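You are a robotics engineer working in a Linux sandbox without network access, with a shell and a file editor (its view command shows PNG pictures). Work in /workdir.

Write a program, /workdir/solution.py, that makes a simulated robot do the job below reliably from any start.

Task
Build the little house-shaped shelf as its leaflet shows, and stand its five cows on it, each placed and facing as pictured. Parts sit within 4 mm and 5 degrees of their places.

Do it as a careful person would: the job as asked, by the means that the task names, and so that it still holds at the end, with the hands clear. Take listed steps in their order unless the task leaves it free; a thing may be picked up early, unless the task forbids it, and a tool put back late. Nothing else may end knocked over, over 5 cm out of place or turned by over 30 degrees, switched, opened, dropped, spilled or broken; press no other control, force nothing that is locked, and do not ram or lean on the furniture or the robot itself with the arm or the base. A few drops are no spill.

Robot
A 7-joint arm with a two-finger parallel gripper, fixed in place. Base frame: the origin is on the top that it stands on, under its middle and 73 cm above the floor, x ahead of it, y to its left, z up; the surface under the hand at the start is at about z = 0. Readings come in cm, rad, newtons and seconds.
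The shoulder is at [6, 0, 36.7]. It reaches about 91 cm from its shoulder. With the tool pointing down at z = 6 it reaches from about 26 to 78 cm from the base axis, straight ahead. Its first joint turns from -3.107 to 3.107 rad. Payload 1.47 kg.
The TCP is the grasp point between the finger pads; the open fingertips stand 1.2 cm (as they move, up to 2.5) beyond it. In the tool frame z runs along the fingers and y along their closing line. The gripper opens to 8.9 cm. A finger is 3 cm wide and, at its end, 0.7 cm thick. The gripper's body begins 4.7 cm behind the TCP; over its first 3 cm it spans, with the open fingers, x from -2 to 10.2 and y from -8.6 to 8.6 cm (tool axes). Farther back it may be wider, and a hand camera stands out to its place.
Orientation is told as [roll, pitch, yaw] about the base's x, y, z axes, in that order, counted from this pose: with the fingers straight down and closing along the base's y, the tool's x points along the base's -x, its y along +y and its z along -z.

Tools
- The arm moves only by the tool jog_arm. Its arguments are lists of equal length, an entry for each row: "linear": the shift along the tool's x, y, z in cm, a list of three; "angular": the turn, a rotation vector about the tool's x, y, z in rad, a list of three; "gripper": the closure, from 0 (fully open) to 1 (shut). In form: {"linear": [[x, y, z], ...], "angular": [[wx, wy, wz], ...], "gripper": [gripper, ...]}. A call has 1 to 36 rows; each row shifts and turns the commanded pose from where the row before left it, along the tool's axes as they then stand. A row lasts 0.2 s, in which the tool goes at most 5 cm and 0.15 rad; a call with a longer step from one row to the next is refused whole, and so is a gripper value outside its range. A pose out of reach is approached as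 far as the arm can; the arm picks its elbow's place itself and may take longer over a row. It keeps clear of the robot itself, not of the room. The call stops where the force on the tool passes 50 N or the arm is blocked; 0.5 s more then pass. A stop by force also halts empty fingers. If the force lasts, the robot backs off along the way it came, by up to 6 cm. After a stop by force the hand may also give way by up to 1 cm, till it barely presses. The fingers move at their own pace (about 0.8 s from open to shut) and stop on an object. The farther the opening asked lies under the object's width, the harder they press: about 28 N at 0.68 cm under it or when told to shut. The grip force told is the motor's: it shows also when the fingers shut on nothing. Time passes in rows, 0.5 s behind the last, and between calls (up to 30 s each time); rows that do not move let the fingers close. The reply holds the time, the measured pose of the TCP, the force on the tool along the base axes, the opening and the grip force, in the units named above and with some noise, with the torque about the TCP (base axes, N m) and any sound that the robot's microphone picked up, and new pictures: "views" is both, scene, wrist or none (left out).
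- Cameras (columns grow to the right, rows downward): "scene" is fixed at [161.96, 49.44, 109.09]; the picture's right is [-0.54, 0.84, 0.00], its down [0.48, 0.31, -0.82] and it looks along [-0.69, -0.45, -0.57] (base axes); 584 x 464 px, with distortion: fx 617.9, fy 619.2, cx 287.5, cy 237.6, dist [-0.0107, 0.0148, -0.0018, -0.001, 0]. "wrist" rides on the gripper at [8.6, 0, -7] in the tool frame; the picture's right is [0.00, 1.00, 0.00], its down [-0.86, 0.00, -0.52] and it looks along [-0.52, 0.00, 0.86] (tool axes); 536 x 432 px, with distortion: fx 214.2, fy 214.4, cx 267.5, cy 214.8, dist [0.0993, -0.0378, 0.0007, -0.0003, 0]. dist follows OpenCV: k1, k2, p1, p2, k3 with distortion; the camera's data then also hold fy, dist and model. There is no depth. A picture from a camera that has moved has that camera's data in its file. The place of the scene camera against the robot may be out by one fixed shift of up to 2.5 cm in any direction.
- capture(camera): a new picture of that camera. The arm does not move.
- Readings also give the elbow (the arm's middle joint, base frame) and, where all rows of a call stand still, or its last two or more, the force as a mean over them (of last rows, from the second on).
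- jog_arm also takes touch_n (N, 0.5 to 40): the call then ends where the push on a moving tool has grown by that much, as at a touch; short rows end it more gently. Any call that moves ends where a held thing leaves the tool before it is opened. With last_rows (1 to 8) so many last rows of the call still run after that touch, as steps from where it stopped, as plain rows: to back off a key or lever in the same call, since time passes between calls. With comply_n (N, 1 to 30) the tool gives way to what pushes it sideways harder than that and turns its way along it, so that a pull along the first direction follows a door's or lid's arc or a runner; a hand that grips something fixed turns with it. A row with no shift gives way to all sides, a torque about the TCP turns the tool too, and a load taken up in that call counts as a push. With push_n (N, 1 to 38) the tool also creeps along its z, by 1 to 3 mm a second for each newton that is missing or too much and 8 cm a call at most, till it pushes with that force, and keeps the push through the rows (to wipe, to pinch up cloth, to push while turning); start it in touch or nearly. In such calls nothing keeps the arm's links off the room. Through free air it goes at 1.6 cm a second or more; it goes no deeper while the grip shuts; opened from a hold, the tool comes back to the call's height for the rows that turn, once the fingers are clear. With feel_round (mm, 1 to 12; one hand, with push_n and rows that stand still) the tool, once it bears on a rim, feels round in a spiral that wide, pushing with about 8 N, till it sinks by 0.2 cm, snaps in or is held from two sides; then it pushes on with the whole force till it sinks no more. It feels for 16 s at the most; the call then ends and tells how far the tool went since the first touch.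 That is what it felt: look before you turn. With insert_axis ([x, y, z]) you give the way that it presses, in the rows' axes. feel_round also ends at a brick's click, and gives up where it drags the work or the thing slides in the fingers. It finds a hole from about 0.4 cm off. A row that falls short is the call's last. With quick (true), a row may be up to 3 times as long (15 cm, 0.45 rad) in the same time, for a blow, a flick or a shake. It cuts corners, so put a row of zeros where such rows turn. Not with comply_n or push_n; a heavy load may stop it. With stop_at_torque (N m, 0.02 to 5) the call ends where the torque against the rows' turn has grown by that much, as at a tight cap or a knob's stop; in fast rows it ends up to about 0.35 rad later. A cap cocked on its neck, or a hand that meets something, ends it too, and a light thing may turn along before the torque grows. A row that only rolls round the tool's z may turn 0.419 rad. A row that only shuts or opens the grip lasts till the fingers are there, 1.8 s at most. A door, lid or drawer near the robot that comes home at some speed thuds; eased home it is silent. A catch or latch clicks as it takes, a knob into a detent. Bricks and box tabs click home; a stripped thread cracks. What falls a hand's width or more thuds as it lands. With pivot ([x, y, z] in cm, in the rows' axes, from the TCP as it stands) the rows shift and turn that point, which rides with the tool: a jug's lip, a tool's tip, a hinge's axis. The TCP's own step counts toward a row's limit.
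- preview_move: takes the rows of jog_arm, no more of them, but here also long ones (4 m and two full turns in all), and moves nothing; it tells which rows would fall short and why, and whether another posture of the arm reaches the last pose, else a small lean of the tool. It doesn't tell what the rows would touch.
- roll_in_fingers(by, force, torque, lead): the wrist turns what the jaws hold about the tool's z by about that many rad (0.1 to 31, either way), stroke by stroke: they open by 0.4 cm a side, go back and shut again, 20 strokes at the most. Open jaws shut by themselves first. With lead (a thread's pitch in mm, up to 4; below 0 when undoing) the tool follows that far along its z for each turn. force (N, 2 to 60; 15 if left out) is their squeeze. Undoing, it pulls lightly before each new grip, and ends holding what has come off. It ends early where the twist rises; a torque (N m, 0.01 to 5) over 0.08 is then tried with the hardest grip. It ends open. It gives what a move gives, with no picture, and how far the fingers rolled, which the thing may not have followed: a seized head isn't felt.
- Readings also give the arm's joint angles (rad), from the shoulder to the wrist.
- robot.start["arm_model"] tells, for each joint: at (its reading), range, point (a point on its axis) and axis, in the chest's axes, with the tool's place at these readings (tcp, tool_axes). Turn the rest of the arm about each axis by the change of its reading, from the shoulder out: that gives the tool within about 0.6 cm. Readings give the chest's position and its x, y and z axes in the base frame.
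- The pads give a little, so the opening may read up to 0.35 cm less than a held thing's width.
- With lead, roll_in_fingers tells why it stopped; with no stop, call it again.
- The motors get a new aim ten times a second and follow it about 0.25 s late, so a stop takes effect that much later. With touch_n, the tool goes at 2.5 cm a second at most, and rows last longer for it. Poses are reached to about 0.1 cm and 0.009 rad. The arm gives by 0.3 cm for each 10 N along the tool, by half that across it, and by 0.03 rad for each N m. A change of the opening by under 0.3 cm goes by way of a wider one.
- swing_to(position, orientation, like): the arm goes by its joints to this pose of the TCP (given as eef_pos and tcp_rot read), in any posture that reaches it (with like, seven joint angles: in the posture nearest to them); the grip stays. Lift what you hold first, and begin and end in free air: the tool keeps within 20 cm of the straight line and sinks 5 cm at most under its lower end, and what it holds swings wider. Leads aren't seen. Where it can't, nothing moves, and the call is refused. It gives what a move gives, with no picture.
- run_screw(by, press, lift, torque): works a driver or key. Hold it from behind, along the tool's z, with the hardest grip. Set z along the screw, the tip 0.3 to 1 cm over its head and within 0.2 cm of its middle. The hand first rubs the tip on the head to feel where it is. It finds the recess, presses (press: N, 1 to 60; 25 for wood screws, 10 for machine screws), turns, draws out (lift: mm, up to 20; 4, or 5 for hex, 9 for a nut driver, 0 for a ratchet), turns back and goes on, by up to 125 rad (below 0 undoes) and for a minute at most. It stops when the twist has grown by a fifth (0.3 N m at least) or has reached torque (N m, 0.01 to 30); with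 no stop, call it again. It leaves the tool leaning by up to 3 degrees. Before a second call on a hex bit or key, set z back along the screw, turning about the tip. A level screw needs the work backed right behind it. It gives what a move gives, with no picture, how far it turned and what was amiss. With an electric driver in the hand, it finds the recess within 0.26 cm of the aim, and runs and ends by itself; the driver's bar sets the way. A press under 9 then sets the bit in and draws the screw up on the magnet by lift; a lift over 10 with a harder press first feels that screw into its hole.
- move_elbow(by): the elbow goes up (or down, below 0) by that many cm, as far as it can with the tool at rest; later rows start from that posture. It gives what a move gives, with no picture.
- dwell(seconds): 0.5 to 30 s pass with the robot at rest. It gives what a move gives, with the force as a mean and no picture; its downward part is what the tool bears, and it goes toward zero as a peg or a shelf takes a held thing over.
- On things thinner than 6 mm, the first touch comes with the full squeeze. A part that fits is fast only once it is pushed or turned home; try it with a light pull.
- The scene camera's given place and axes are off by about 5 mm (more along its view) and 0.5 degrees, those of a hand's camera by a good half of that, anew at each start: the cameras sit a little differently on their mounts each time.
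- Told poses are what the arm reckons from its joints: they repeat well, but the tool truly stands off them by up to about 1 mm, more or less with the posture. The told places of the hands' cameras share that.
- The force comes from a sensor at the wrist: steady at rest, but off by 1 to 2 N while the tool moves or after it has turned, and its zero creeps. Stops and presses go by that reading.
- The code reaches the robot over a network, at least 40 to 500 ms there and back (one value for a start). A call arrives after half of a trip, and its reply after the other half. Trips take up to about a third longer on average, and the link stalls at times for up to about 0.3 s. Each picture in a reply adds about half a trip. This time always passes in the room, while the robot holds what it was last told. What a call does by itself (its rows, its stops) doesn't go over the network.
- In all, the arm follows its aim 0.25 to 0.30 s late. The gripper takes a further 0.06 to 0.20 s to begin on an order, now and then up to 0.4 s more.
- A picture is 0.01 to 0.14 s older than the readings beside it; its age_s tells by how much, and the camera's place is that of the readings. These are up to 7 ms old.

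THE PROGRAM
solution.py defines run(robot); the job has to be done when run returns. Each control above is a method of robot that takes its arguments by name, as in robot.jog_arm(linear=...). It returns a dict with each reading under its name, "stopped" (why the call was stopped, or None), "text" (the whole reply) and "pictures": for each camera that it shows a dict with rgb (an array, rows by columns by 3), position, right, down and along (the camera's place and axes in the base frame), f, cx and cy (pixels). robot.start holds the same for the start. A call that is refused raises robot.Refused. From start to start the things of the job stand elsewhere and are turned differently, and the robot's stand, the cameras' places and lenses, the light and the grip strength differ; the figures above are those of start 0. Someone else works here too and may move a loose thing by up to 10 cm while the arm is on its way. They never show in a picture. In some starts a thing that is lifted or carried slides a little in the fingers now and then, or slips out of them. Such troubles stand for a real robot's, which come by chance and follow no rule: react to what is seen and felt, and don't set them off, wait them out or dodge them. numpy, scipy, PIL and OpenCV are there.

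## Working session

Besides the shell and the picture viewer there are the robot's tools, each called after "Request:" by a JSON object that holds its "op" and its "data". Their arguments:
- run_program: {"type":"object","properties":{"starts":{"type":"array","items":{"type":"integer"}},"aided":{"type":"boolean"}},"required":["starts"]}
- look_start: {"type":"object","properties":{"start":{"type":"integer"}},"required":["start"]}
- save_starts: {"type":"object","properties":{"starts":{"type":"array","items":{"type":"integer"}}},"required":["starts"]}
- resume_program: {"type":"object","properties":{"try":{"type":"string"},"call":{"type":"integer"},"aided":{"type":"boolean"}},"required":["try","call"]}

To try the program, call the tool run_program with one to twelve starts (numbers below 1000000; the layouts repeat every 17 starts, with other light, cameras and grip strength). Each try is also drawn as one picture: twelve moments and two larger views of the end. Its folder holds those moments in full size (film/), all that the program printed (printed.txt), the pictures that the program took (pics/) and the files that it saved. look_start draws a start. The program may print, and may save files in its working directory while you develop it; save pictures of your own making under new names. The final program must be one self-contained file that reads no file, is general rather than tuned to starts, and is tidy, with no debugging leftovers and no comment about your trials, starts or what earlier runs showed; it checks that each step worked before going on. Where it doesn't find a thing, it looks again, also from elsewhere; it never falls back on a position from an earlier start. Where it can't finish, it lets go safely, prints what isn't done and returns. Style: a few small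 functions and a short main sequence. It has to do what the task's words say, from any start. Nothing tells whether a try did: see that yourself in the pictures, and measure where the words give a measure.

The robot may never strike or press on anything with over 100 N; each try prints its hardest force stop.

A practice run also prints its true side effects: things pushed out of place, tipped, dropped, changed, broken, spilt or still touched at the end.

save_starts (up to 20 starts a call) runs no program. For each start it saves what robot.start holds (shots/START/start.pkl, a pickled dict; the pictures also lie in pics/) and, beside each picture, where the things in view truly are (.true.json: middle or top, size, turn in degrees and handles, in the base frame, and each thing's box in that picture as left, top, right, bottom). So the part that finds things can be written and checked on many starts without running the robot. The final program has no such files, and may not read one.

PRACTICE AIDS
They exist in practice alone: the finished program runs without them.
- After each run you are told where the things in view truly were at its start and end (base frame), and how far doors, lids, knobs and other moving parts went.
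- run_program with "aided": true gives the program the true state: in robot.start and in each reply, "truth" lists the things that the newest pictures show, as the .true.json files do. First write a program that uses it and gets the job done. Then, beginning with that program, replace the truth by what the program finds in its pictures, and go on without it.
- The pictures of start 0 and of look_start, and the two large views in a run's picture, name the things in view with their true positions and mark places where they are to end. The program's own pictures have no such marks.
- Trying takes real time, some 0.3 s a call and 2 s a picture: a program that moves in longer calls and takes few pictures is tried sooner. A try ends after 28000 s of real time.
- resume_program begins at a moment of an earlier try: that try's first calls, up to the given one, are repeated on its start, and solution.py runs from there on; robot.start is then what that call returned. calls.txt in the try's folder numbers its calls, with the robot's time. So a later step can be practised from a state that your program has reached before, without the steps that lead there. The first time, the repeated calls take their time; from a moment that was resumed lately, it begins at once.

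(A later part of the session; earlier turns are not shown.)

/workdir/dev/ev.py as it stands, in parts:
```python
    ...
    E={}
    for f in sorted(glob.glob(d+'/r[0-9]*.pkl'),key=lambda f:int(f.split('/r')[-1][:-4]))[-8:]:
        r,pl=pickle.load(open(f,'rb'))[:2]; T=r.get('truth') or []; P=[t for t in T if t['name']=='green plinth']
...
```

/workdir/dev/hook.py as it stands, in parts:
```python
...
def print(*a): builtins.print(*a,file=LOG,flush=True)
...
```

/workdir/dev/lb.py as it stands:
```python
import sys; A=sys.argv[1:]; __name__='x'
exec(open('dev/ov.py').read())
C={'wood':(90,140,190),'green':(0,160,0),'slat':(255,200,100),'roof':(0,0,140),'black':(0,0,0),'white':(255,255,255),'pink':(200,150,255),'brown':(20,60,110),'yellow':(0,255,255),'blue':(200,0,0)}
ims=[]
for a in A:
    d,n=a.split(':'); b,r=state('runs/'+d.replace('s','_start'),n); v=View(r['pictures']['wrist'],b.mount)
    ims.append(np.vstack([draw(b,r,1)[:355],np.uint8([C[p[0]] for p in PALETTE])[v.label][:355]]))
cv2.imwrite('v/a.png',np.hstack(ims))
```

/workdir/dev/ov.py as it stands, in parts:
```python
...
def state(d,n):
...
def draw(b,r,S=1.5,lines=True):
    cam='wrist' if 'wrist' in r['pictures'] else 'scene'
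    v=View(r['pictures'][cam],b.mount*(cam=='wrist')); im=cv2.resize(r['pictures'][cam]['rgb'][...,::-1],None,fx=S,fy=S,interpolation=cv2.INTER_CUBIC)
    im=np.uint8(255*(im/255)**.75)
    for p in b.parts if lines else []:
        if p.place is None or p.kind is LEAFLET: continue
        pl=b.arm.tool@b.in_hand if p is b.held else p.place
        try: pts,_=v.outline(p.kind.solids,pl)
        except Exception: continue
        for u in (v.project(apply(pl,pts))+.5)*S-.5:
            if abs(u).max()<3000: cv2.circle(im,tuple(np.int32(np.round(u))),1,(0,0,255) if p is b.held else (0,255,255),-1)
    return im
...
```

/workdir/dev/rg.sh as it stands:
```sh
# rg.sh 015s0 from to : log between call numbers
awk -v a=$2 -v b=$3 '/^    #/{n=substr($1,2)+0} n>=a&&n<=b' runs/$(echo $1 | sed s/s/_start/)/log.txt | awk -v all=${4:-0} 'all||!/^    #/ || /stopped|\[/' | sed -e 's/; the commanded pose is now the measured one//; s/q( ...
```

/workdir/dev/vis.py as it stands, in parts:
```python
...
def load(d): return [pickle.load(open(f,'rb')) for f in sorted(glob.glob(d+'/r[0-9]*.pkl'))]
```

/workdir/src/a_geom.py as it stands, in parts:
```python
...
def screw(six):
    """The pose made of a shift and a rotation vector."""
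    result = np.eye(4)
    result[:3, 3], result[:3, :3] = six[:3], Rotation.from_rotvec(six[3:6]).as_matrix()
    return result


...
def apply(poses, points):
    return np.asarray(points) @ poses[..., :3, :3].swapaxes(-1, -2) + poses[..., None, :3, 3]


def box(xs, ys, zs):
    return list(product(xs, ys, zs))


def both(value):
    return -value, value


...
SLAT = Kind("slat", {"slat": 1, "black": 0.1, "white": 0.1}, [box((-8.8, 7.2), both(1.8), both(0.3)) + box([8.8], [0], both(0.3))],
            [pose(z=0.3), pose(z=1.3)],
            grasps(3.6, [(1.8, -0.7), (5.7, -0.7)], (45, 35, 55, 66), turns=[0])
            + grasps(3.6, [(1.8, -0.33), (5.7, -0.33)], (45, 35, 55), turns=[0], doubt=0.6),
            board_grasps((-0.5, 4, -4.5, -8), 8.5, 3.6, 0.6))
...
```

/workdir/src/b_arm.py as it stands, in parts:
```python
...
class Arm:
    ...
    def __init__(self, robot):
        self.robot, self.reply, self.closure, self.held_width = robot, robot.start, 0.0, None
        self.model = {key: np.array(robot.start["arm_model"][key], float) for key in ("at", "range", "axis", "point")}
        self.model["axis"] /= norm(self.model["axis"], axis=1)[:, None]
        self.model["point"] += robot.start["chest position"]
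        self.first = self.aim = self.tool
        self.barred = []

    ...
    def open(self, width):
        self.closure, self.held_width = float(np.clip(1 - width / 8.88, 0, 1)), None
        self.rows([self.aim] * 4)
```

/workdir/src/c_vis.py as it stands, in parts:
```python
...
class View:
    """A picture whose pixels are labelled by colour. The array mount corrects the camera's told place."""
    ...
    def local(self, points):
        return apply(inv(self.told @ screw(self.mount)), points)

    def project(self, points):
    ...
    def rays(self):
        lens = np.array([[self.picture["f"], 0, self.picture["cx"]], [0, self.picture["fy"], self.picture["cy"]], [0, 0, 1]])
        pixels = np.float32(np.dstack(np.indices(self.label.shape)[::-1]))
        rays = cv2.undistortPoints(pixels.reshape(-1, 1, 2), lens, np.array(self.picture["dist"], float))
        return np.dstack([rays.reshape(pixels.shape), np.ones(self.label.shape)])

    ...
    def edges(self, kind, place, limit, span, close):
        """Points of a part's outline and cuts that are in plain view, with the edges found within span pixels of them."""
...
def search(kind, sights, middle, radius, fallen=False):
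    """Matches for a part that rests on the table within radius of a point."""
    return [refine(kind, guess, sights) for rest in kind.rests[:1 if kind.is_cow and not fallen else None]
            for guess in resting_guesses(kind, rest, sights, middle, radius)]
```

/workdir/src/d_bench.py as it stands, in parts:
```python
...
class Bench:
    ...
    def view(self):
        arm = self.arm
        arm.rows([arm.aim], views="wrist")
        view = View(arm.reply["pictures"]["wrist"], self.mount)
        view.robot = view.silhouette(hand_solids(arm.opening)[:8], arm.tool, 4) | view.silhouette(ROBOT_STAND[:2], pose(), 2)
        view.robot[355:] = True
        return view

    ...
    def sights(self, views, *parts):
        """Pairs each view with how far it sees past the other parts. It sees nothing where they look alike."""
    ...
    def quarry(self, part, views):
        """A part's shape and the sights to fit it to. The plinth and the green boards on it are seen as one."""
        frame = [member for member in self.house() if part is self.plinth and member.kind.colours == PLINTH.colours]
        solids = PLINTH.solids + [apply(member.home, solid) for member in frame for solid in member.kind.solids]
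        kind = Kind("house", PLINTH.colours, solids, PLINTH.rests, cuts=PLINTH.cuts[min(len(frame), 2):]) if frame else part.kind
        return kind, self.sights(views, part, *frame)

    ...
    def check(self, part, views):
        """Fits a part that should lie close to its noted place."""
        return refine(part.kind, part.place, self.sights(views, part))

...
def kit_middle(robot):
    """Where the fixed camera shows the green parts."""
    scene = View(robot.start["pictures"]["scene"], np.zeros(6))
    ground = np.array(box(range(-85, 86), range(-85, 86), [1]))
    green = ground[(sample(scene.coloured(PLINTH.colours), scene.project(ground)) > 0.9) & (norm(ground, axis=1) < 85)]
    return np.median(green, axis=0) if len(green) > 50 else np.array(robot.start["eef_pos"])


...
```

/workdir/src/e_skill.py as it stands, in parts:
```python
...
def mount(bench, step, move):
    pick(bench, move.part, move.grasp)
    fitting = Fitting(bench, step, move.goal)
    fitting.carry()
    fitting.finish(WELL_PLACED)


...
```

View /workdir/v/a.png

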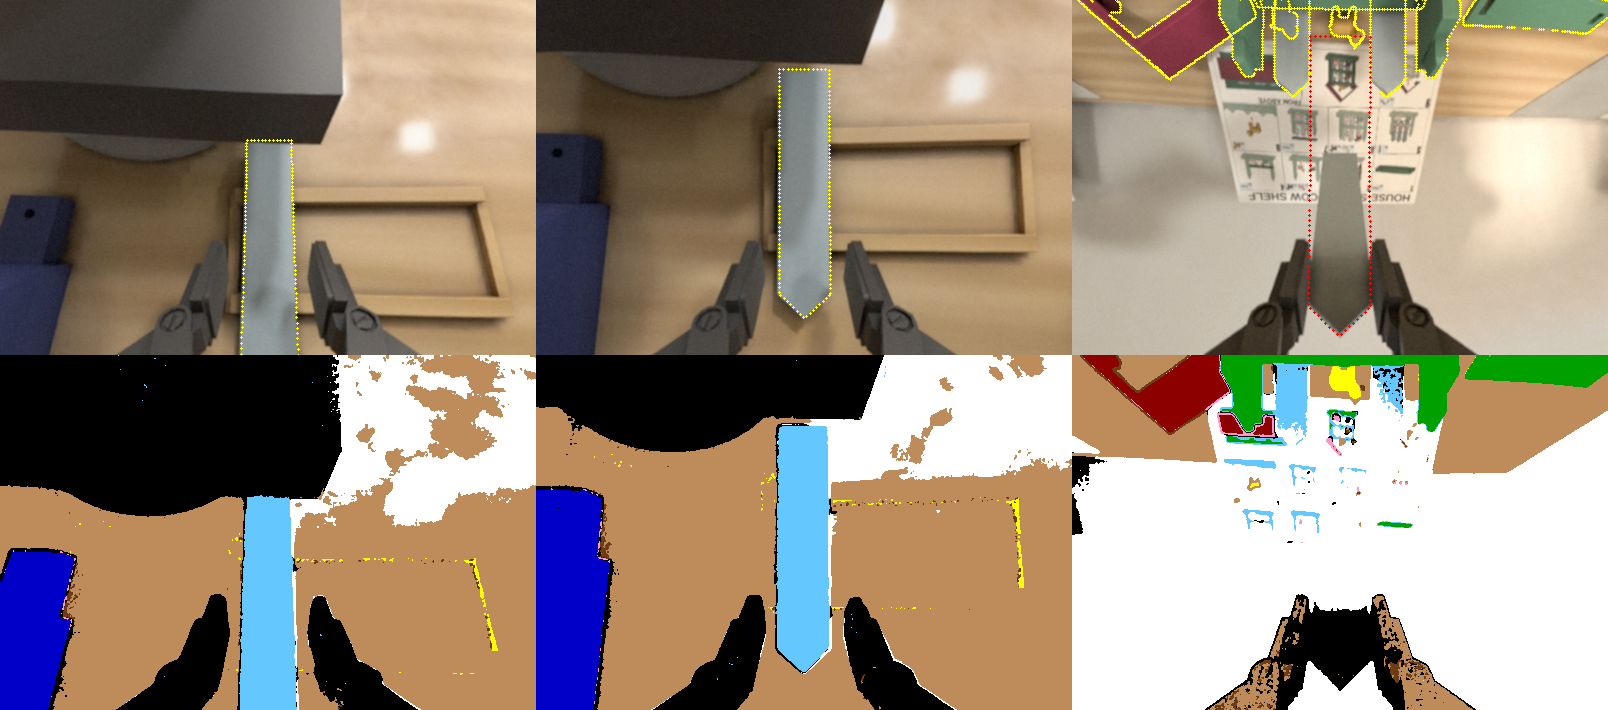

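```bash
cd /workdir; cat > /tmp/t.py <<'EOF'
__name__='x'
exec(open('dev/ov.py').read())
def ray(n,u,v_):
    b,r=state('runs/023_start105',n); v=View(r['pictures']['wrist'],b.mount); C=v.told@screw(v.mount); d=C[:3,:3]@v.rays[v_,u]; return C[:3,3],d/norm(d)
(o1,d1),(o2,d2)=ray(425,324,143),ray(479,327,64)
t=np.linalg.lstsq(np.c_[d1,-d2],o2-o1,rcond=None)[0]; print(o1+t[0]*d1,o2+t[1]*d2,o1,o2)
o,d=ray(425,343,93); print(o+d*(10-o[2])/d[2]); o,d=ray(425,5,82); print(o+d*(10-o[2])/d[2])
b,r=state('runs/023_start105',425); b.arm.rows=lambda *a,**k:None; v=b.view(); p=b.parts[9]; S=b.sights([v],p)
im=r['pictures']['wrist']['rgb'][...,::-1].copy(); im[v.robot]//=2; im[v.robot,2]+=80
e=v.edges(SLAT,p.place,S[0][1],6,False)
for u,f in zip(v.project(apply(p.place,e.points)),e.found):
    cv2.circle(im,tuple(np.int32(u)),1,(0,255,255),-1)
    if f[0]==f[0]: cv2.circle(im,tuple(np.int32(f)),1,(255,0,0),-1)
cv2.imwrite('v/a.png',im); print(b.check(p,[v]))
EOF
rm -f v/a.png; python /tmp/t.py; sh dev/rg.sh 023s105 482 490 1 | cut -c1-150
```

```text
[ 13.98971109 -12.63504873   6.4856456 ] [ 13.87165206 -12.64746132   6.44586567] [ 11.07281287 -19.45328664  17.26993065] [ 11.18075445 -20.86424634  16.99581596]
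[ 13.79481187 -12.70331859  10.        ]
[  0.80693429 -12.8278625   10.        ]
Match(place=array([[ 3.77098128e-02,  9.99288732e-01, -1.79783391e-05,
         1.10141749e+01],
       [-9.99288731e-01,  3.77098118e-02, -5.64494587e-05,
        -1.58896572e+01],
       [-5.57313482e-05,  2.00942502e-05,  9.99999998e-01,
         1.33837442e+00],
       [ 0.00000000e+00,  0.00000000e+00,  0.00000000e+00,
         1.00000000e+00]]), quality=np.float64(0.28319236661959946), in_view=np.float64(0.674074074074074), cuts=np.float64(0.0))
#482 jog 4  t1131 (11.33 -23.96 3.49) F(.1 -.3 .5) w 3.6 27.7   
#483 jog 1 V t1132 (11.33 -23.96 3.49) F(.2 -.1 .7) w 3.6 27.4   
check#483 slat q0.99 v0.65 c0.00 (.04 -.07 .02)(-.0 -.0 -.4)
#484 jog 5  t1134 (11.32 -23.93 6.54) F(.2 -.2 -.3) w 3.6 27.6   
#485 jog 36  t1142 (11.40 -23.99 31.58) F(.0 -.0 -.2) w 3.6 27.7   
#486 jog 6  t1144 (11.30 -23.97 35.72) F(-.2 -.1 -.6) w 3.6 27.8   
#487 swi 0  t1146 (21.47 -28.56 33.31) F(-3.1 -3.0 -.7) w 3.6 27.3   
#488 swi 0  t1148 (44.10 -18.28 35.86) F(-3.3 -.8 -1.6) w 3.6 27.8   
#489 jog 1 V t1149 (44.10 -18.30 35.84) F(-3.2 -.7 -1.7) w 3.6 27.3   
hold#489 q0.08/0.10 v0.78 (-.03 2.20 .43)(14.0 -.1 .1)
Setback: the slat has shifted too far in the fingers
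#490 jog 4  t1152 (44.09 -18.30 35.83) F(-3.4 -.8 -1.6) w 3.6 27.8   
```

View /workdir/v/a.png

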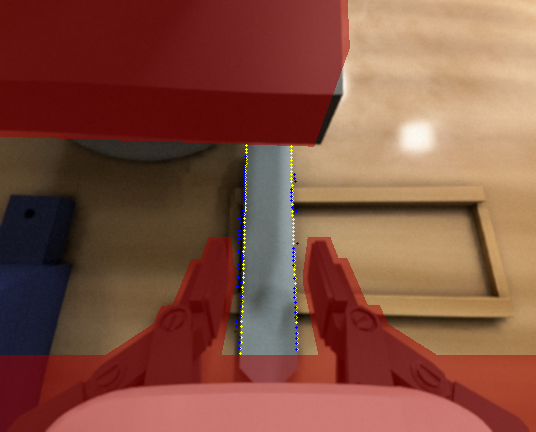

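```bash
cd /workdir; cat > /tmp/t.py <<'EOF'
__name__='x'
exec(open('dev/ov.py').read())
ims=[]; B=np.array(box(both(14),(-12.7,24),(6.5,10)),float)
for d in ['023_start105','023_start113','023_start98','023_start109','023_start84','022_start88','022_start96','022_start94','022_start86','022_start91','022_start93','023_start95']:
    d='runs/'+d; c=[]
    for f in sorted(glob.glob(d+'/r[0-9]*.pkl'))[8:]:
        r=pickle.load(open(f,'rb'))[0]; p=r['pictures']['wrist']; w=np.array((12,-11,8) if p['position'][1]<10 else (12,22,8))-p['position']
        if w@p['along']/norm(w)>.7 and w@p['down']<0: c.append((abs(norm(w)-18),f))
    if not c: continue
    b,r=state(d,min(c)[1].split('/r')[-1][:-4]); v=View(r['pictures']['wrist'],b.mount); im=np.uint8(255*(r['pictures']['wrist']['rgb'][...,::-1]/255)**.55).copy()
    for i in range(8):
        for j in (1,2,4):
            P=np.linspace(B[i],B[i^j],40); P=P[v.local(P)[:,2]>3]
            for u in v.project(P) if len(P) else []: cv2.circle(im,tuple(np.int32(u)),1,(0,255,255),-1)
    cv2.putText(im,d[5:],(5,290),0,.7,(0,0,255),2); ims.append(cv2.resize(im[:300],None,fx=.7,fy=.7))
while len(ims)%4: ims.append(ims[0]*0)
cv2.imwrite('v/a.png',np.vstack([np.hstack(ims[i:i+4]) for i in range(0,len(ims),4)]))
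EOF
rm -f v/a.png; python /tmp/t.py
```

```text
(no output)
```

View /workdir/v/a.png

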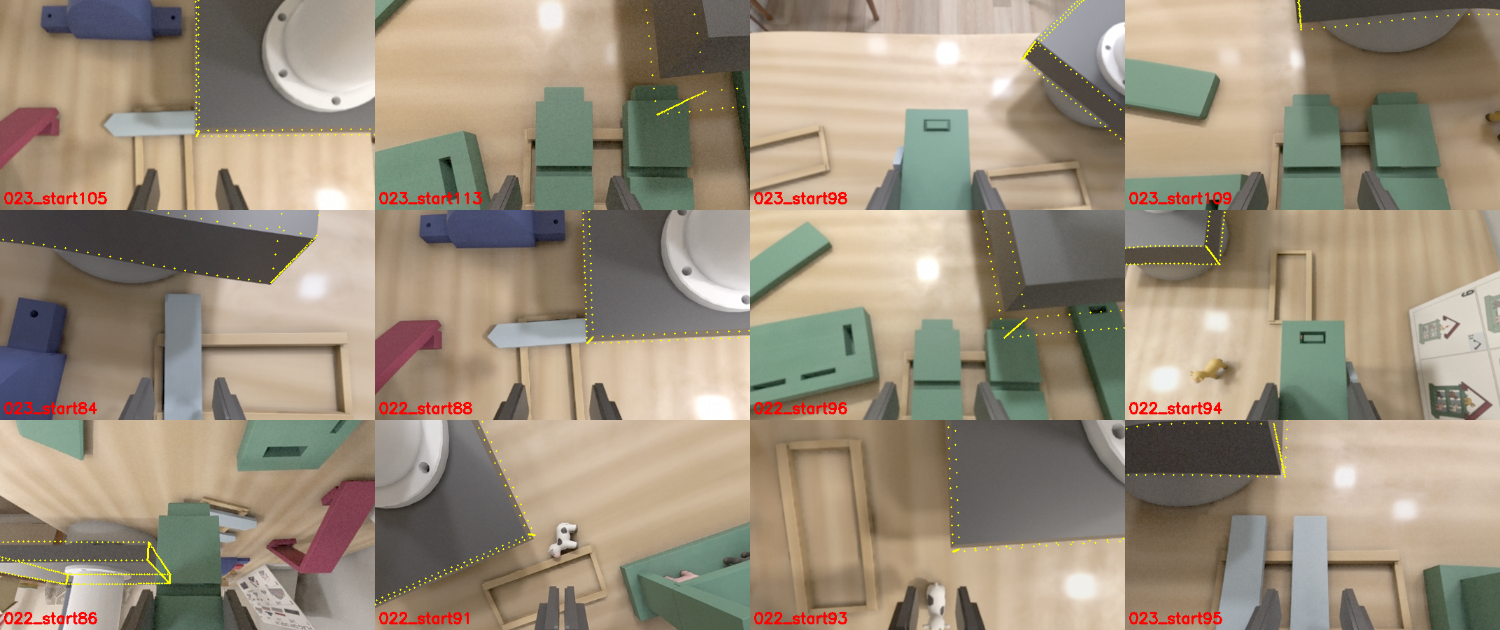

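```bash
cd /workdir; cat > /tmp/t.py <<'EOF'
__name__='x'
exec(open('dev/ov.py').read())
for d,u in (('023_start113',(406,110)),('022_start96',(364,143))):
    d='runs/'+d; c=[]
    for f in sorted(glob.glob(d+'/r[0-9]*.pkl'))[8:]:
        r=pickle.load(open(f,'rb'))[0]; p=r['pictures']['wrist']; w=np.array((12,-11,8) if p['position'][1]<10 else (12,22,8))-p['position']
        if w@p['along']/norm(w)>.7 and w@p['down']<0: c.append((abs(norm(w)-18),f))
    b,r=state(d,min(c)[1].split('/r')[-1][:-4]); v=View(r['pictures']['wrist'],b.mount); C=v.told@screw(v.mount); d=C[:3,:3]@v.rays[u[1],u[0]]; o=C[:3,3]; print(o+d*(6.5-o[2])/d[2])
EOF
python /tmp/t.py; sh dev/rg.sh 023s117 796 890 | grep -v stock | cut -c1-130; grep -B2 "met something beside the top" runs/023_start117/log.txt | cut -c1-150; sh dev/rg.sh 023s117 508 545 | grep -v stock | cut -c1-110 | tail -22; grep -B3 "Setback: the arm falls" runs/023_start117/log.txt | cut -c1-350
```

```text
[13.58199768 21.35661693  6.5       ]
[13.50416254 21.19587729  6.5       ]
PLAN#796 top board : 5 g5 home
check#801 top bo q0.99 v0.55 c0.62 (-.04 .00 .00)(.0 -.0 -.0)
find#801 top bo True  q0.99 v0.55 (.04 -.00 .00)(-.0 .0 -.0) 
#803 jog 6 touch=6 t1750 (50.84 -48.24 3.35) F(-.0 .2 -.0) w 6.78 .1  st 6 
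Setback: the fingers met something beside the top board
find#823 top bo True FALLEN q0.76 v1.00 (48.6 -48.4 .5)(-177 -0 0) 
PLAN#823 top board : 5 g0 home
check#828 top bo q0.99 v0.66 c0.62 (.01 -.00 -.01)(.0 -.0 -.0)
find#828 top bo True  q0.99 v0.66 (-.01 .00 -.01)(-.0 .0 -.0) 
#830 jog 6 touch=6 t1806 (45.65 -48.56 3.37) F(-.0 .4 -.6) w 6.78 .0  st 6 
Setback: the fingers met something beside the top board
find#850 top bo True FALLEN q0.75 v1.00 (48.6 -48.4 .5)(-177 0 -0) 
PLAN#850 top board : 5 g2 home
check#855 top bo q0.99 v0.55 c0.62 (-.02 -.00 .00)(-.0 -.0 -.0)
find#855 top bo True  q0.99 v0.55 (.02 .00 .00)(.0 .0 -.0) 
#857 jog 6 touch=6 t1863 (50.87 -48.30 3.19) F(.2 -.1 -.4) w 6.78 .0  st 6 
Setback: the fingers met something beside the top board
find#877 top bo True FALLEN q0.75 v1.00 (48.6 -48.4 .5)(-177 0 -0) 
PLAN#877 top board : 5 g8 home
check#881 top bo q0.99 v0.56 c0.62 (.03 .01 -.03)(.0 .0 .0)
find#881 top bo True  q0.99 v0.56 (-.03 -.01 -.03)(-.0 -.0 .0) 
#883 jog 6 touch=6 t1918 (39.60 -48.79 2.39) F(.4 -.3 .1) w 6.78 .1  st 6 
check#885 top bo q0.99 v0.39 c0.62 (-.01 -.01 -.01)(.0 -.0 .1)
house#889 q0.92 v0.13 (.00 .13 -.00)(.0 -.0 -.8)
    #802 jog 1  t1748 (50.89 -48.32 5.18) F(-0.1 0.1 -0.2) w 6.78 0.0 q(-1.2 1.0 0.3 1.6 1.1 0.4 -2.0)  
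    #803 jog 6 touch=6 t1750 (50.84 -48.24 3.35) F(-0.0 0.2 -0.0) w 6.78 0.1 q(-1.2 1.0 0.3 1.6 1.1 0.4 -2.1) stopped in row 6 
Setback: the fingers met something beside the top board
--
    #829 jog 1  t1804 (45.66 -48.52 5.01) F(0.2 -0.3 0.1) w 6.78 0.1 q(-1.2 0.9 0.3 1.7 1.1 0.5 -2.2)  
    #830 jog 6 touch=6 t1806 (45.65 -48.56 3.37) F(-0.0 0.4 -0.6) w 6.78 0.0 q(-1.3 0.9 0.3 1.7 1.2 0.5 -2.2) stopped in row 6 
Setback: the fingers met something beside the top board
--
    #856 jog 1  t1861 (50.88 -48.31 5.01) F(-0.2 0.1 -0.1) w 6.78 0.0 q(-1.2 1.0 0.3 1.6 1.1 0.4 -2.1)  
    #857 jog 6 touch=6 t1863 (50.87 -48.30 3.19) F(0.2 -0.1 -0.4) w 6.78 0.0 q(-1.2 1.0 0.3 1.6 1.1 0.4 -2.1) stopped in row 6 
Setback: the fingers met something beside the top board
verify#508 slat 8 q0.99 v0.51 (.03 -.31 -.08)(2.2 .1 -.0)
PLAN#508 slat : 9 g2 home
check#514 slat q0.99 v0.79 c0.00 (-.00 .05 .01)(-.0 -.0 -.4)
find#514 slat True  q0.99 v0.79 (-.00 -.05 .01)(.0 .0 -.4) 
check#518 slat q0.36 v0.61 c0.00 (-.22 -.02 .00)(.0 .0 5.1)
hold#525 q0.31/0.33 v0.66 (.00 -.44 -.39)(13.0 -.1 1.1)
house#525 q0.52 v0.13 (.12 .01 -.00)(-.0 .0 -.1)
hold#528 q0.23/0.32 v0.66 (.02 -.34 -.39)(11.3 -.1 .8)
#529 jog 2  t1159 (53.09 -37.47 30.82) F(.5 .0 .2) w 3.58 28.4   ['out of reach, approached as far as the arm 
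hold#532 q0.07/0.26 v0.63 (-.00 -.88 .03)(-2.1 -.0 -.2)
hold#535 q0.28/0.35 v0.67 (.04 .40 -.89)(5.1 .1 .4)
hold#538 q0.15/0.34 v0.59 (-.00 .01 .06)(-4.1 .1 -.2)
hold#540 q0.31/0.34 v0.67 (-.04 -.39 -.51)(12.9 -.2 .8)
house#540 q0.49 v0.11 (.03 .02 -.00)(-.0 .0 -.1)
hold#543 q0.34/0.35 v0.64 (.01 .26 -.24)(10.1 -.2 .5)
house#543 q0.52 v0.65 (.03 -.14 .00)(-.0 -.0 .0)
#544 jog 3  t1196 (52.71 -37.13 32.65) F(-.1 -.5 -1.0) w 3.58 28.7   ['out of reach, approached as far as the 
Setback: the arm falls short
  hold#543 q0.34/0.35 v0.64 (0.01 0.26 -0.24)(10.1 -0.2 0.5)
  house#543 q0.52 v0.65 (0.03 -0.14 0.00)(-0.0 -0.0 0.0)
    #544 jog 3  t1196 (52.71 -37.13 32.65) F(-0.1 -0.5 -1.0) w 3.58 28.7 q(-0.9 1.2 0.4 0.3 0.1 2.1 1.0)  ['out of reach, approached as far as the arm can: row 1 (row 1: the arm is stretched; short by 0.5 cm and 0.017 rad)']
Setback: the arm falls short
```

```bash
cd /workdir; sh dev/rg.sh 023s98 447 680 | grep -v "stock.*\(slat\|pink\|black\|brown\|white\|shelf\)" | cut -c1-100 | head -90
```

```text
stock#448 side  3 q0.88 v0.50 (-.00 -.02 .01)(-.0 -.0 .5)
stock#448 side  4 q0.89 v0.51 (.03 -.02 .08)(.5 -.2 -1.3)
PLAN#448 top board : 5 g5 home
check#456 top bo q0.95 v0.55 c0.62 (.03 .04 -.01)(-.0 .0 .1)
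find#456 top bo True  q0.95 v0.55 (.01 -.05 -.01)(.0 .0 .1) 
check#460 top bo q0.99 v0.38 c0.62 (.03 -.01 -.01)(-.0 -.0 -.1)
hold#464 q0.19/0.99 v0.33 (-.08 .02 .03)(-.0 .4 -.1)
house#464 q0.90 v0.26 (-.00 .03 -.00)(.0 .0 -.9)
house#467 q0.00 v0.00 (-.00 .00 .00)(-.0 -.0 -.0)
hold#470 q0.15/0.94 v0.33 (.02 -.00 -.06)(-.0 -1.6 -.0)
hold#473 q0.13/0.98 v0.32 (.03 .02 -.05)(-.0 -1.6 .1)
house#475 q0.00 v0.00 (-.00 -.00 .00)(.0 -.0 -.0)
house#479 q0.00 v0.00 (-.00 -.00 .00)(.0 -.0 -.0)
push#484 to 1.30 at (-.132 .018 1.415) 
hold#485 q0.06/0.94 v0.26 (-.09 -.00 .11)(-.0 3.6 .0)
hold#487 q0.07/0.94 v0.32 (-.08 -.01 .12)(-.0 3.7 -.0)
hold#490 q0.10/0.99 v0.33 (-.08 -.02 .11)(-.1 3.5 .0)
house#490 q0.82 v0.25 (-.12 .01 .00)(-.0 -.0 -.3)
house#492 q0.00 v0.00 (-.00 .00 -.00)(-.0 .0 -.0)
house#496 q0.00 v0.00 (-.00 .00 -.00)(-.0 .0 -.0)
push#501 to 1.30 at (-.050 -.012 1.345) 
hold#502 q0.08/0.91 v0.25 (-.06 -.01 .08)(-.0 2.0 -.0)
hold#504 q0.09/0.94 v0.32 (-.02 -.01 .11)(-.0 2.8 -.0)
hold#507 q0.09/0.98 v0.31 (-.02 -.03 .08)(-.1 2.7 .0)
house#509 q0.00 v0.00 (-.00 -.00 .00)(.0 -.0 .0)
house#512 q0.00 v0.00 (-.00 -.00 .00)(.0 -.0 .0)
push#517 to 1.30 at (.104 -.086 1.404) 
hold#518 q0.10/0.94 v0.30 (-.01 -.01 .10)(-.0 2.0 -.0)
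hold#520 q0.15/0.94 v0.32 (.01 -.00 .09)(-.0 1.9 -.0)
hold#523 q0.17/0.98 v0.31 (.01 -.01 .05)(-.1 1.6 .0)
house#525 q0.00 v0.00 (.00 .00 -.00)(.0 .0 .0)
house#528 q0.00 v0.00 (.00 .00 -.00)(.0 .0 .0)
#533 jog 20 touch=4 t1222 (39.91 -7.73 20.56) F(-.1 -.3 -.1) w 5.6 27.6  st 15 
push#533 to 1.30 at (.131 .174 1.830) TOUCH
hold#535 q0.94/0.94 v0.32 (.01 .00 .06)(.0 1.0 .0)
house#535 q0.00 v0.00 (.00 .00 -.00)(.0 .0 .0)
push#538 to 1.30 at (-.198 -.008 1.364) 
hold#539 q0.11/0.94 v0.25 (-.04 -.01 .06)(-.0 1.4 -.0)
hold#541 q0.14/0.94 v0.32 (.00 -.00 .08)(.0 1.8 .0)
hold#544 q0.16/0.98 v0.32 (-.01 -.01 .08)(-.0 1.5 .1)
house#546 q0.00 v0.00 (-.00 .00 -.00)(-.0 -.0 -.0)
house#549 q0.00 v0.00 (-.00 .00 -.00)(-.0 -.0 -.0)
push#551 to 1.30 at (.289 -.157 1.369) 
hold#552 q0.14/0.97 v0.31 (-.01 -.00 .07)(.0 1.7 .0)
hold#554 q0.41/0.94 v0.36 (.02 .00 .07)(.0 1.6 .0)
hold#557 q0.72/0.96 v0.31 (.01 -.00 .05)(-.0 1.2 -.1)
house#557 q0.85 v0.23 (.12 -.03 -.00)(.0 .0 -.2)
house#559 q0.00 v0.00 (.00 -.00 .00)(.0 .0 .0)
house#562 q0.00 v0.00 (.00 -.00 .00)(.0 .0 .0)
#567 jog 20 touch=4 t1291 (40.28 -7.66 20.77) F(-.4 .2 .7) w 5.6 27.6  st 10 
push#567 to 1.30 at (-.136 .349 2.046) TOUCH
hold#569 q0.16/0.94 v0.33 (.06 -.01 .03)(-.0 -.5 -.0)
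hold#574 q0.16/0.94 v0.36 (.06 -.01 .04)(-.0 -.7 -.0)
hold#576 q0.26/0.98 v0.30 (.04 -.01 .02)(-.0 -.7 -.2)
house#578 q0.00 v0.00 (-.00 .00 .00)(-.0 .0 .0)
house#581 q0.00 v0.00 (-.00 .00 .00)(-.0 .0 .0)
Setback: the top board does not go in
#591 jog 16 touch=5 t1349 (32.62 -27.51 2.69) F(.1 -.2 1.2) w 5.6 28.5  st 16 
find#594 top bo True  q0.95 v0.59 (-.20 .47 -.01)(-.0 -.0 -.2) 
house#601 q0.92 v0.77 (-.05 -.16 .00)(.1 .0 2.0)
stock#601 side  3 q0.95 v0.51 (-.03 -.03 .05)(-.0 .2 .7)
stock#601 side  4 q0.97 v0.46 (.02 -.08 .09)(.1 .1 -1.7)
PLAN#601 top board : 5 g0 home
check#609 top bo q0.00 v0.65 c-.21 (.00 .00 .00)(.0 -.0 .0)
find#609 top bo True  q0.97 v0.89 (5.23 -3.82 .02)(-.0 .0 .0) 
find#609 top bo True  q0.94 v0.89 (-.00 .00 .00)(-.0 .0 .0) 
Setback: the top board is not where it was
find#631 top bo True FALLEN q0.80 v1.00 (39.0 -33.0 .5)(120 -0 -0) 
stock#631 side  3 q0.86 v0.50 (-.02 -.02 .03)(-.0 -.0 .3)
stock#631 side  4 q0.94 v0.44 (.05 -.04 .10)(.3 -.1 -1.5)
PLAN#631 top board : 5 g0 home
check#638 top bo q0.95 v0.65 c0.62 (.03 .01 -.02)(-.0 .0 .0)
find#638 top bo True  q0.95 v0.65 (-.01 -.03 -.02)(.0 .0 .0) 
check#642 top bo q0.99 v0.50 c0.58 (-.03 .07 -.01)(-.0 .0 -.2)
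hold#649 q0.08/0.94 v0.50 (.03 .08 -.21)(.2 -3.5 -.0)
house#649 q0.00 v0.00 (-.00 .00 .00)(.0 .0 .0)
house#651 q0.00 v0.00 (-.00 .00 .00)(.0 .0 .0)
house#654 q0.00 v0.00 (-.00 .00 .00)(.0 .0 .0)
push#659 to 1.30 at (-.038 -.068 1.359) 
house#660 q0.00 v0.00 (-.00 .00 .00)(.0 .0 .0)
push#661 to -.10 at (-.002 -.026 .055) 
verify#667 top b 5 q0.95 v0.53 (.07 .03 -.03)(-.2 -.1 -.1)
stock#673 side  3 q0.96 v0.26 (-.01 -.03 .05)(-.0 .1 .1)
stock#673 side  4 q0.99 v0.32 (.09 -.04 .01)(-.0 .1 -2.8)
stock#673 top b 5 q0.92 v0.59 (.00 .01 .05)(-.8 -.2 -.4)
PLAN#673 yellow cow : 10 g0 home
check#679 yellow q0.92 v1.00 c0.00 (-.02 .10 .00)(-.0 -.0 -.4)
find#679 yellow True  q0.94 v1.00 (.09 -.05 .00)(-.0 .0 -.4) 
```

```bash
cd /workdir; rm -f v/a.png; python dev/lb.py 023s117:518 023s117:525 023s117:828; grep -h "house#" runs/02[123]*/log.txt | awk '{gsub(/[()]/," "); v=substr($3,2); y=$9; if (y<0) y=-y; b=int(v*10); n[b]++; if (y>=0.6) k[b]++} END {for (b=0;b<=10;b++) print b,n[b],k[b]}' | tr '\n' '|'
```

```text
0 334 |1 30 8|2 57 11|3 26 6|4 25 8|5 18 8|6 22 10|7 12 4|8 36 1|9 28 7|10 1 |
```

View /workdir/v/a.png

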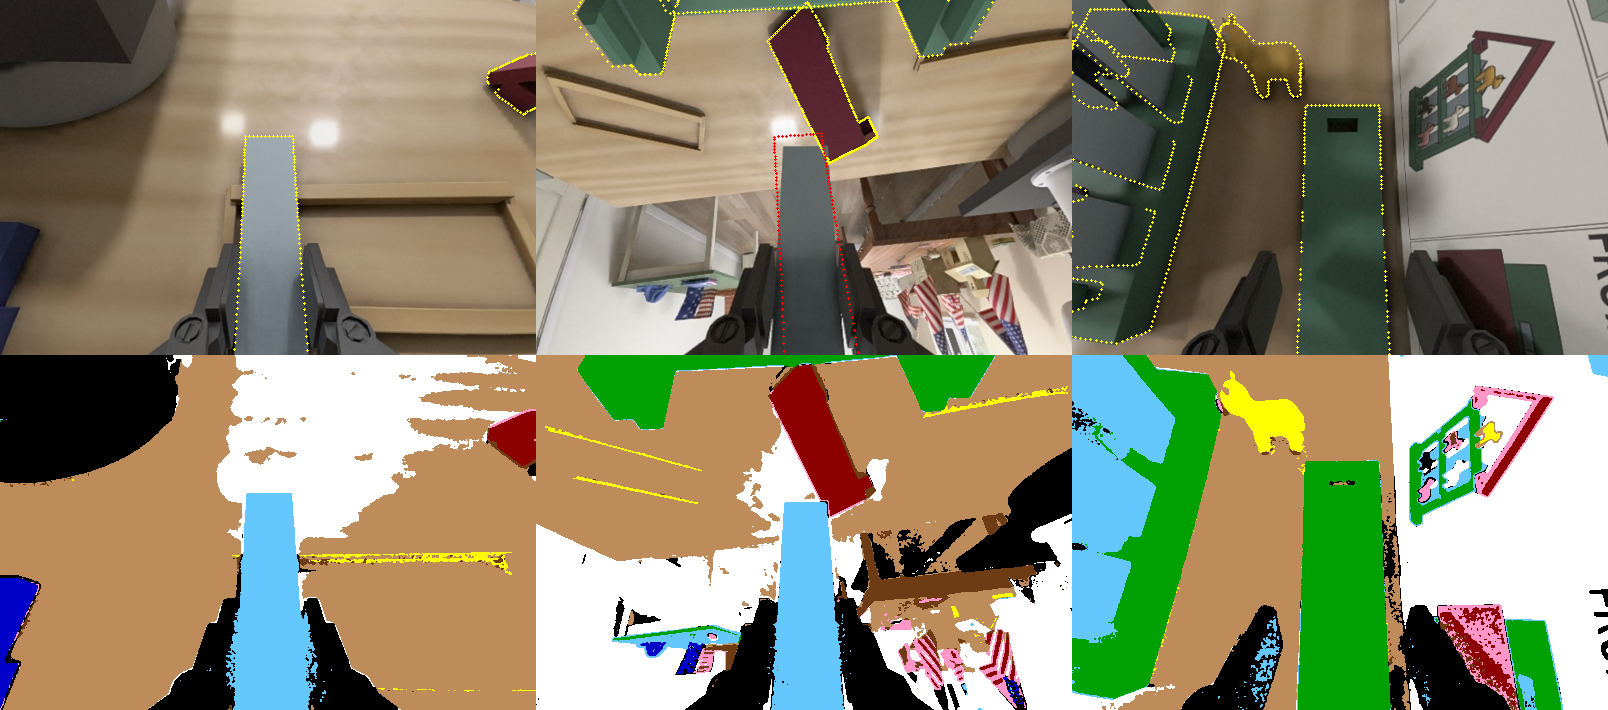

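```bash
cd /workdir; python - <<'EOF'
import re,glob,collections
L=collections.defaultdict(list)
for f in sorted(glob.glob('runs/02*/log.txt')):
    n=int(f.split('start')[1].split('/')[0]); cur=''; low=[]
    for l in open(f):
        if l.startswith('SURVEY'): L[n%17].append(re.search(r"leafl', '\((\S+ \S+)",l)[1])
        if l.startswith('PLAN'): cur=l.split()[1]
        m=re.match(r'  hold#(\d+) q([\d.]+)/([\d.]+)',l)
        if m and max(float(m[2]),float(m[3]))<.55: low.append(cur+m[1]+':'+max(m[2],m[3])[1:])
    if low: print(f[5:-8],*low[:9])
for k in sorted(L): print(k,' | '.join(L[k]))
EOF
grep "PLAN.*top" runs/023_start117/log.txt runs/023_start100/log.txt
```

```text
020_start54 slat820:.30
020_start55 slat404:.30 slat407:.31 slat411:.49 slat414:.31 slat475:.40 slat477:.51 slat722:.46
020_start60 slat440:.53
020_start63 slat299:.42 slat301:.40 slat305:.42
021_start62 side61:.01 shelf311:.17
021_start64 slat399:.27 slat443:.39 slat445:.46 slat482:.25
022_start88 slat595:.16
023_start105 slat489:.10 slat664:.10 slat774:.10
023_start117 slat525:.33 slat528:.32 slat532:.26 slat535:.35 slat538:.34 slat540:.34 slat543:.35
023_start98 slat262:.43 slat302:.33 slat304:.21 slat341:.29
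0 33.1 -60.8 | 32.9 -60.9
1 50.8 -60.7 | 35.0 -60.5
2 40.2 -54.9 | 40.2 -54.9 | 40.0 -54.6
3 43.6 -54.0 | 44.0 -53.7 | 43.7 -54.0
4 55.8 -52.2 | 55.7 -52.2 | 55.7 -52.4 | 56.0 -52.2
5 49.0 -61.8 | 47.1 -61.8
6 34.1 -61.3 | 34.1 -61.2 | 34.0 -61.3
7 58.0 -28.9 | 58.6 -29.0 | 58.1 -28.9 | 58.6 -29.2
8 35.0 -61.5 | 34.6 -61.1
9 60.6 -39.4 | 61.3 -39.3 | 61.0 -39.3
10 40.5 -55.8 | 40.7 -56.0
11 39.5 61.0 | 39.4 60.8 | 39.8 60.9
12 50.3 -60.3 | 50.9 -60.8 | 56.4 -61.2
13 71.4 15.5 | 71.4 15.4
14 38.3 -56.0 | 38.7 -56.1 | 38.4 -56.8
15 54.2 -60.7 | 54.0 -60.6 | 54.5 -60.6 | 56.4 20.7
16 43.4 -56.6 | 43.4 -56.2 | 43.5 -56.3
runs/023_start117/log.txt:PLAN#773 top board : 5 g47 park(49 -50 0)
runs/023_start117/log.txt:PLAN#796 top board : 5 g5 home
runs/023_start117/log.txt:PLAN#823 top board : 5 g0 home
runs/023_start117/log.txt:PLAN#850 top board : 5 g2 home
runs/023_start117/log.txt:PLAN#877 top board : 5 g8 home
runs/023_start100/log.txt:PLAN#506 top board : 5 g47 park(62 -1 0)
runs/023_start100/log.txt:PLAN#529 top board : 5 g5 home
```

```bash
cd /workdir; cat > dev/tl.py <<'EOF'
# leaflet search offline
import sys,time; A=sys.argv[1:]; __name__='x'
exec(open('dev/ov.py').read())
import json
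def load(d):
    ns=[f[-7:-4] for f in sorted(glob.glob(d+'/r[0-9][0-9][0-9].pkl'))][:9]; b,_=state(d,ns[8]); b.arm.rows=lambda *a,**k:None; V=[]
    for n in ns[:8]: b.arm.reply=pickle.load(open(f'{d}/r{n}.pkl','rb'))[0]; V.append(b.view())
    pic=json.load(open(d+'/pics/000_scene.json')); pic['rgb']=cv2.imread(d+'/pics/000_scene.png')[...,::-1]
    class R: start={'pictures':{'scene':pic}}
    return b,V,View(pic,np.zeros(6)),kit_middle(R)
sh=lambda m:'(%.1f %.1f %.0f q%.2f v%.2f)'%(*m.place[:2,3],np.degrees(np.arctan2(m.place[1,0],m.place[0,0])),m.quality,m.in_view)
for d in A:
    b,V,sc,mid=load(d); keep=b.mount.copy(); b.mount[:]=0
    for p in b.parts: p.place=None
    print(d[5:],*[sh(m) for m in sorted(search(*b.quarry(b.leaflet,V[:4]),mid,50),key=merit)[::-1][:3]])
    print('   +scene',*[sh(m) for m in sorted(search(*b.quarry(b.leaflet,V[:4]+[sc]),mid,50),key=merit)[::-1][:3]],flush=True)
EOF
grep -l "leafl', '(50.8\|leafl', '(56.4" runs/02*/log.txt; python dev/tl.py runs/023_start117 runs/020_start52 runs/023_start114 runs/023_start100 runs/022_start90; rm -f v/a.png; python - <<'EOF'
import cv2,glob,numpy as np
R=[]
for d in ('023_start117','020_start52','023_start114'):
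    fs=[f'runs/{d}/pics/000_scene.png']+sorted(glob.glob(f'runs/{d}/pics/0[0-9][0-9]_wrist.png'))[1:5]
    R.append(np.hstack([cv2.resize(cv2.imread(f),(300,240)) for f in fs]))
cv2.imwrite('v/a.png',np.vstack(R))
EOF
```

```text
runs/020_start52/log.txt
runs/023_start117/log.txt
runs/023_start97/log.txt
023_start117 (56.4 20.7 90 q0.44 v0.75) (54.2 -60.8 -88 q0.45 v0.52) (46.9 -61.1 -87 q0.20 v0.57)
   +scene (54.1 -61.0 -90 q0.48 v1.00) (69.8 -60.9 -88 q0.29 v0.92) (66.2 20.7 90 q0.28 v0.82)
020_start52 (50.8 -60.7 -89 q0.35 v0.54) (35.5 -60.6 -89 q0.28 v0.66) (20.1 -64.5 -76 q0.19 v0.68)
   +scene (35.3 -60.6 -88 q0.41 v0.89) (28.9 13.4 -1 q0.10 v0.72) (89.1 -6.1 -26 q0.08 v0.63)
023_start114 (50.9 -60.8 -93 q0.77 v0.55) (59.5 20.3 88 q0.33 v0.72) (65.5 19.9 87 q0.28 v0.72)
   +scene (50.2 -60.7 -94 q0.43 v1.00) (65.0 -61.6 -94 q0.37 v0.83) (42.6 -60.2 -93 q0.30 v1.00)
023_start100 (54.5 -60.6 -89 q0.53 v0.52) (56.7 21.4 90 q0.36 v0.73) (63.8 21.3 90 q0.30 v0.73)
   +scene (51.5 -60.8 -89 q0.44 v1.00) (66.6 21.3 90 q0.19 v0.70) (109.8 -25.7 180 q0.39 v0.26)
022_start90 (47.1 -61.8 -90 q0.49 v0.57) (57.4 20.8 90 q0.40 v0.74) (39.0 -61.8 -90 q0.38 v0.64)
   +scene (47.8 -60.2 -91 q0.15 v0.86) (56.5 20.5 82 q0.11 v0.75) (55.1 -59.2 -91 q0.08 v0.76)
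```

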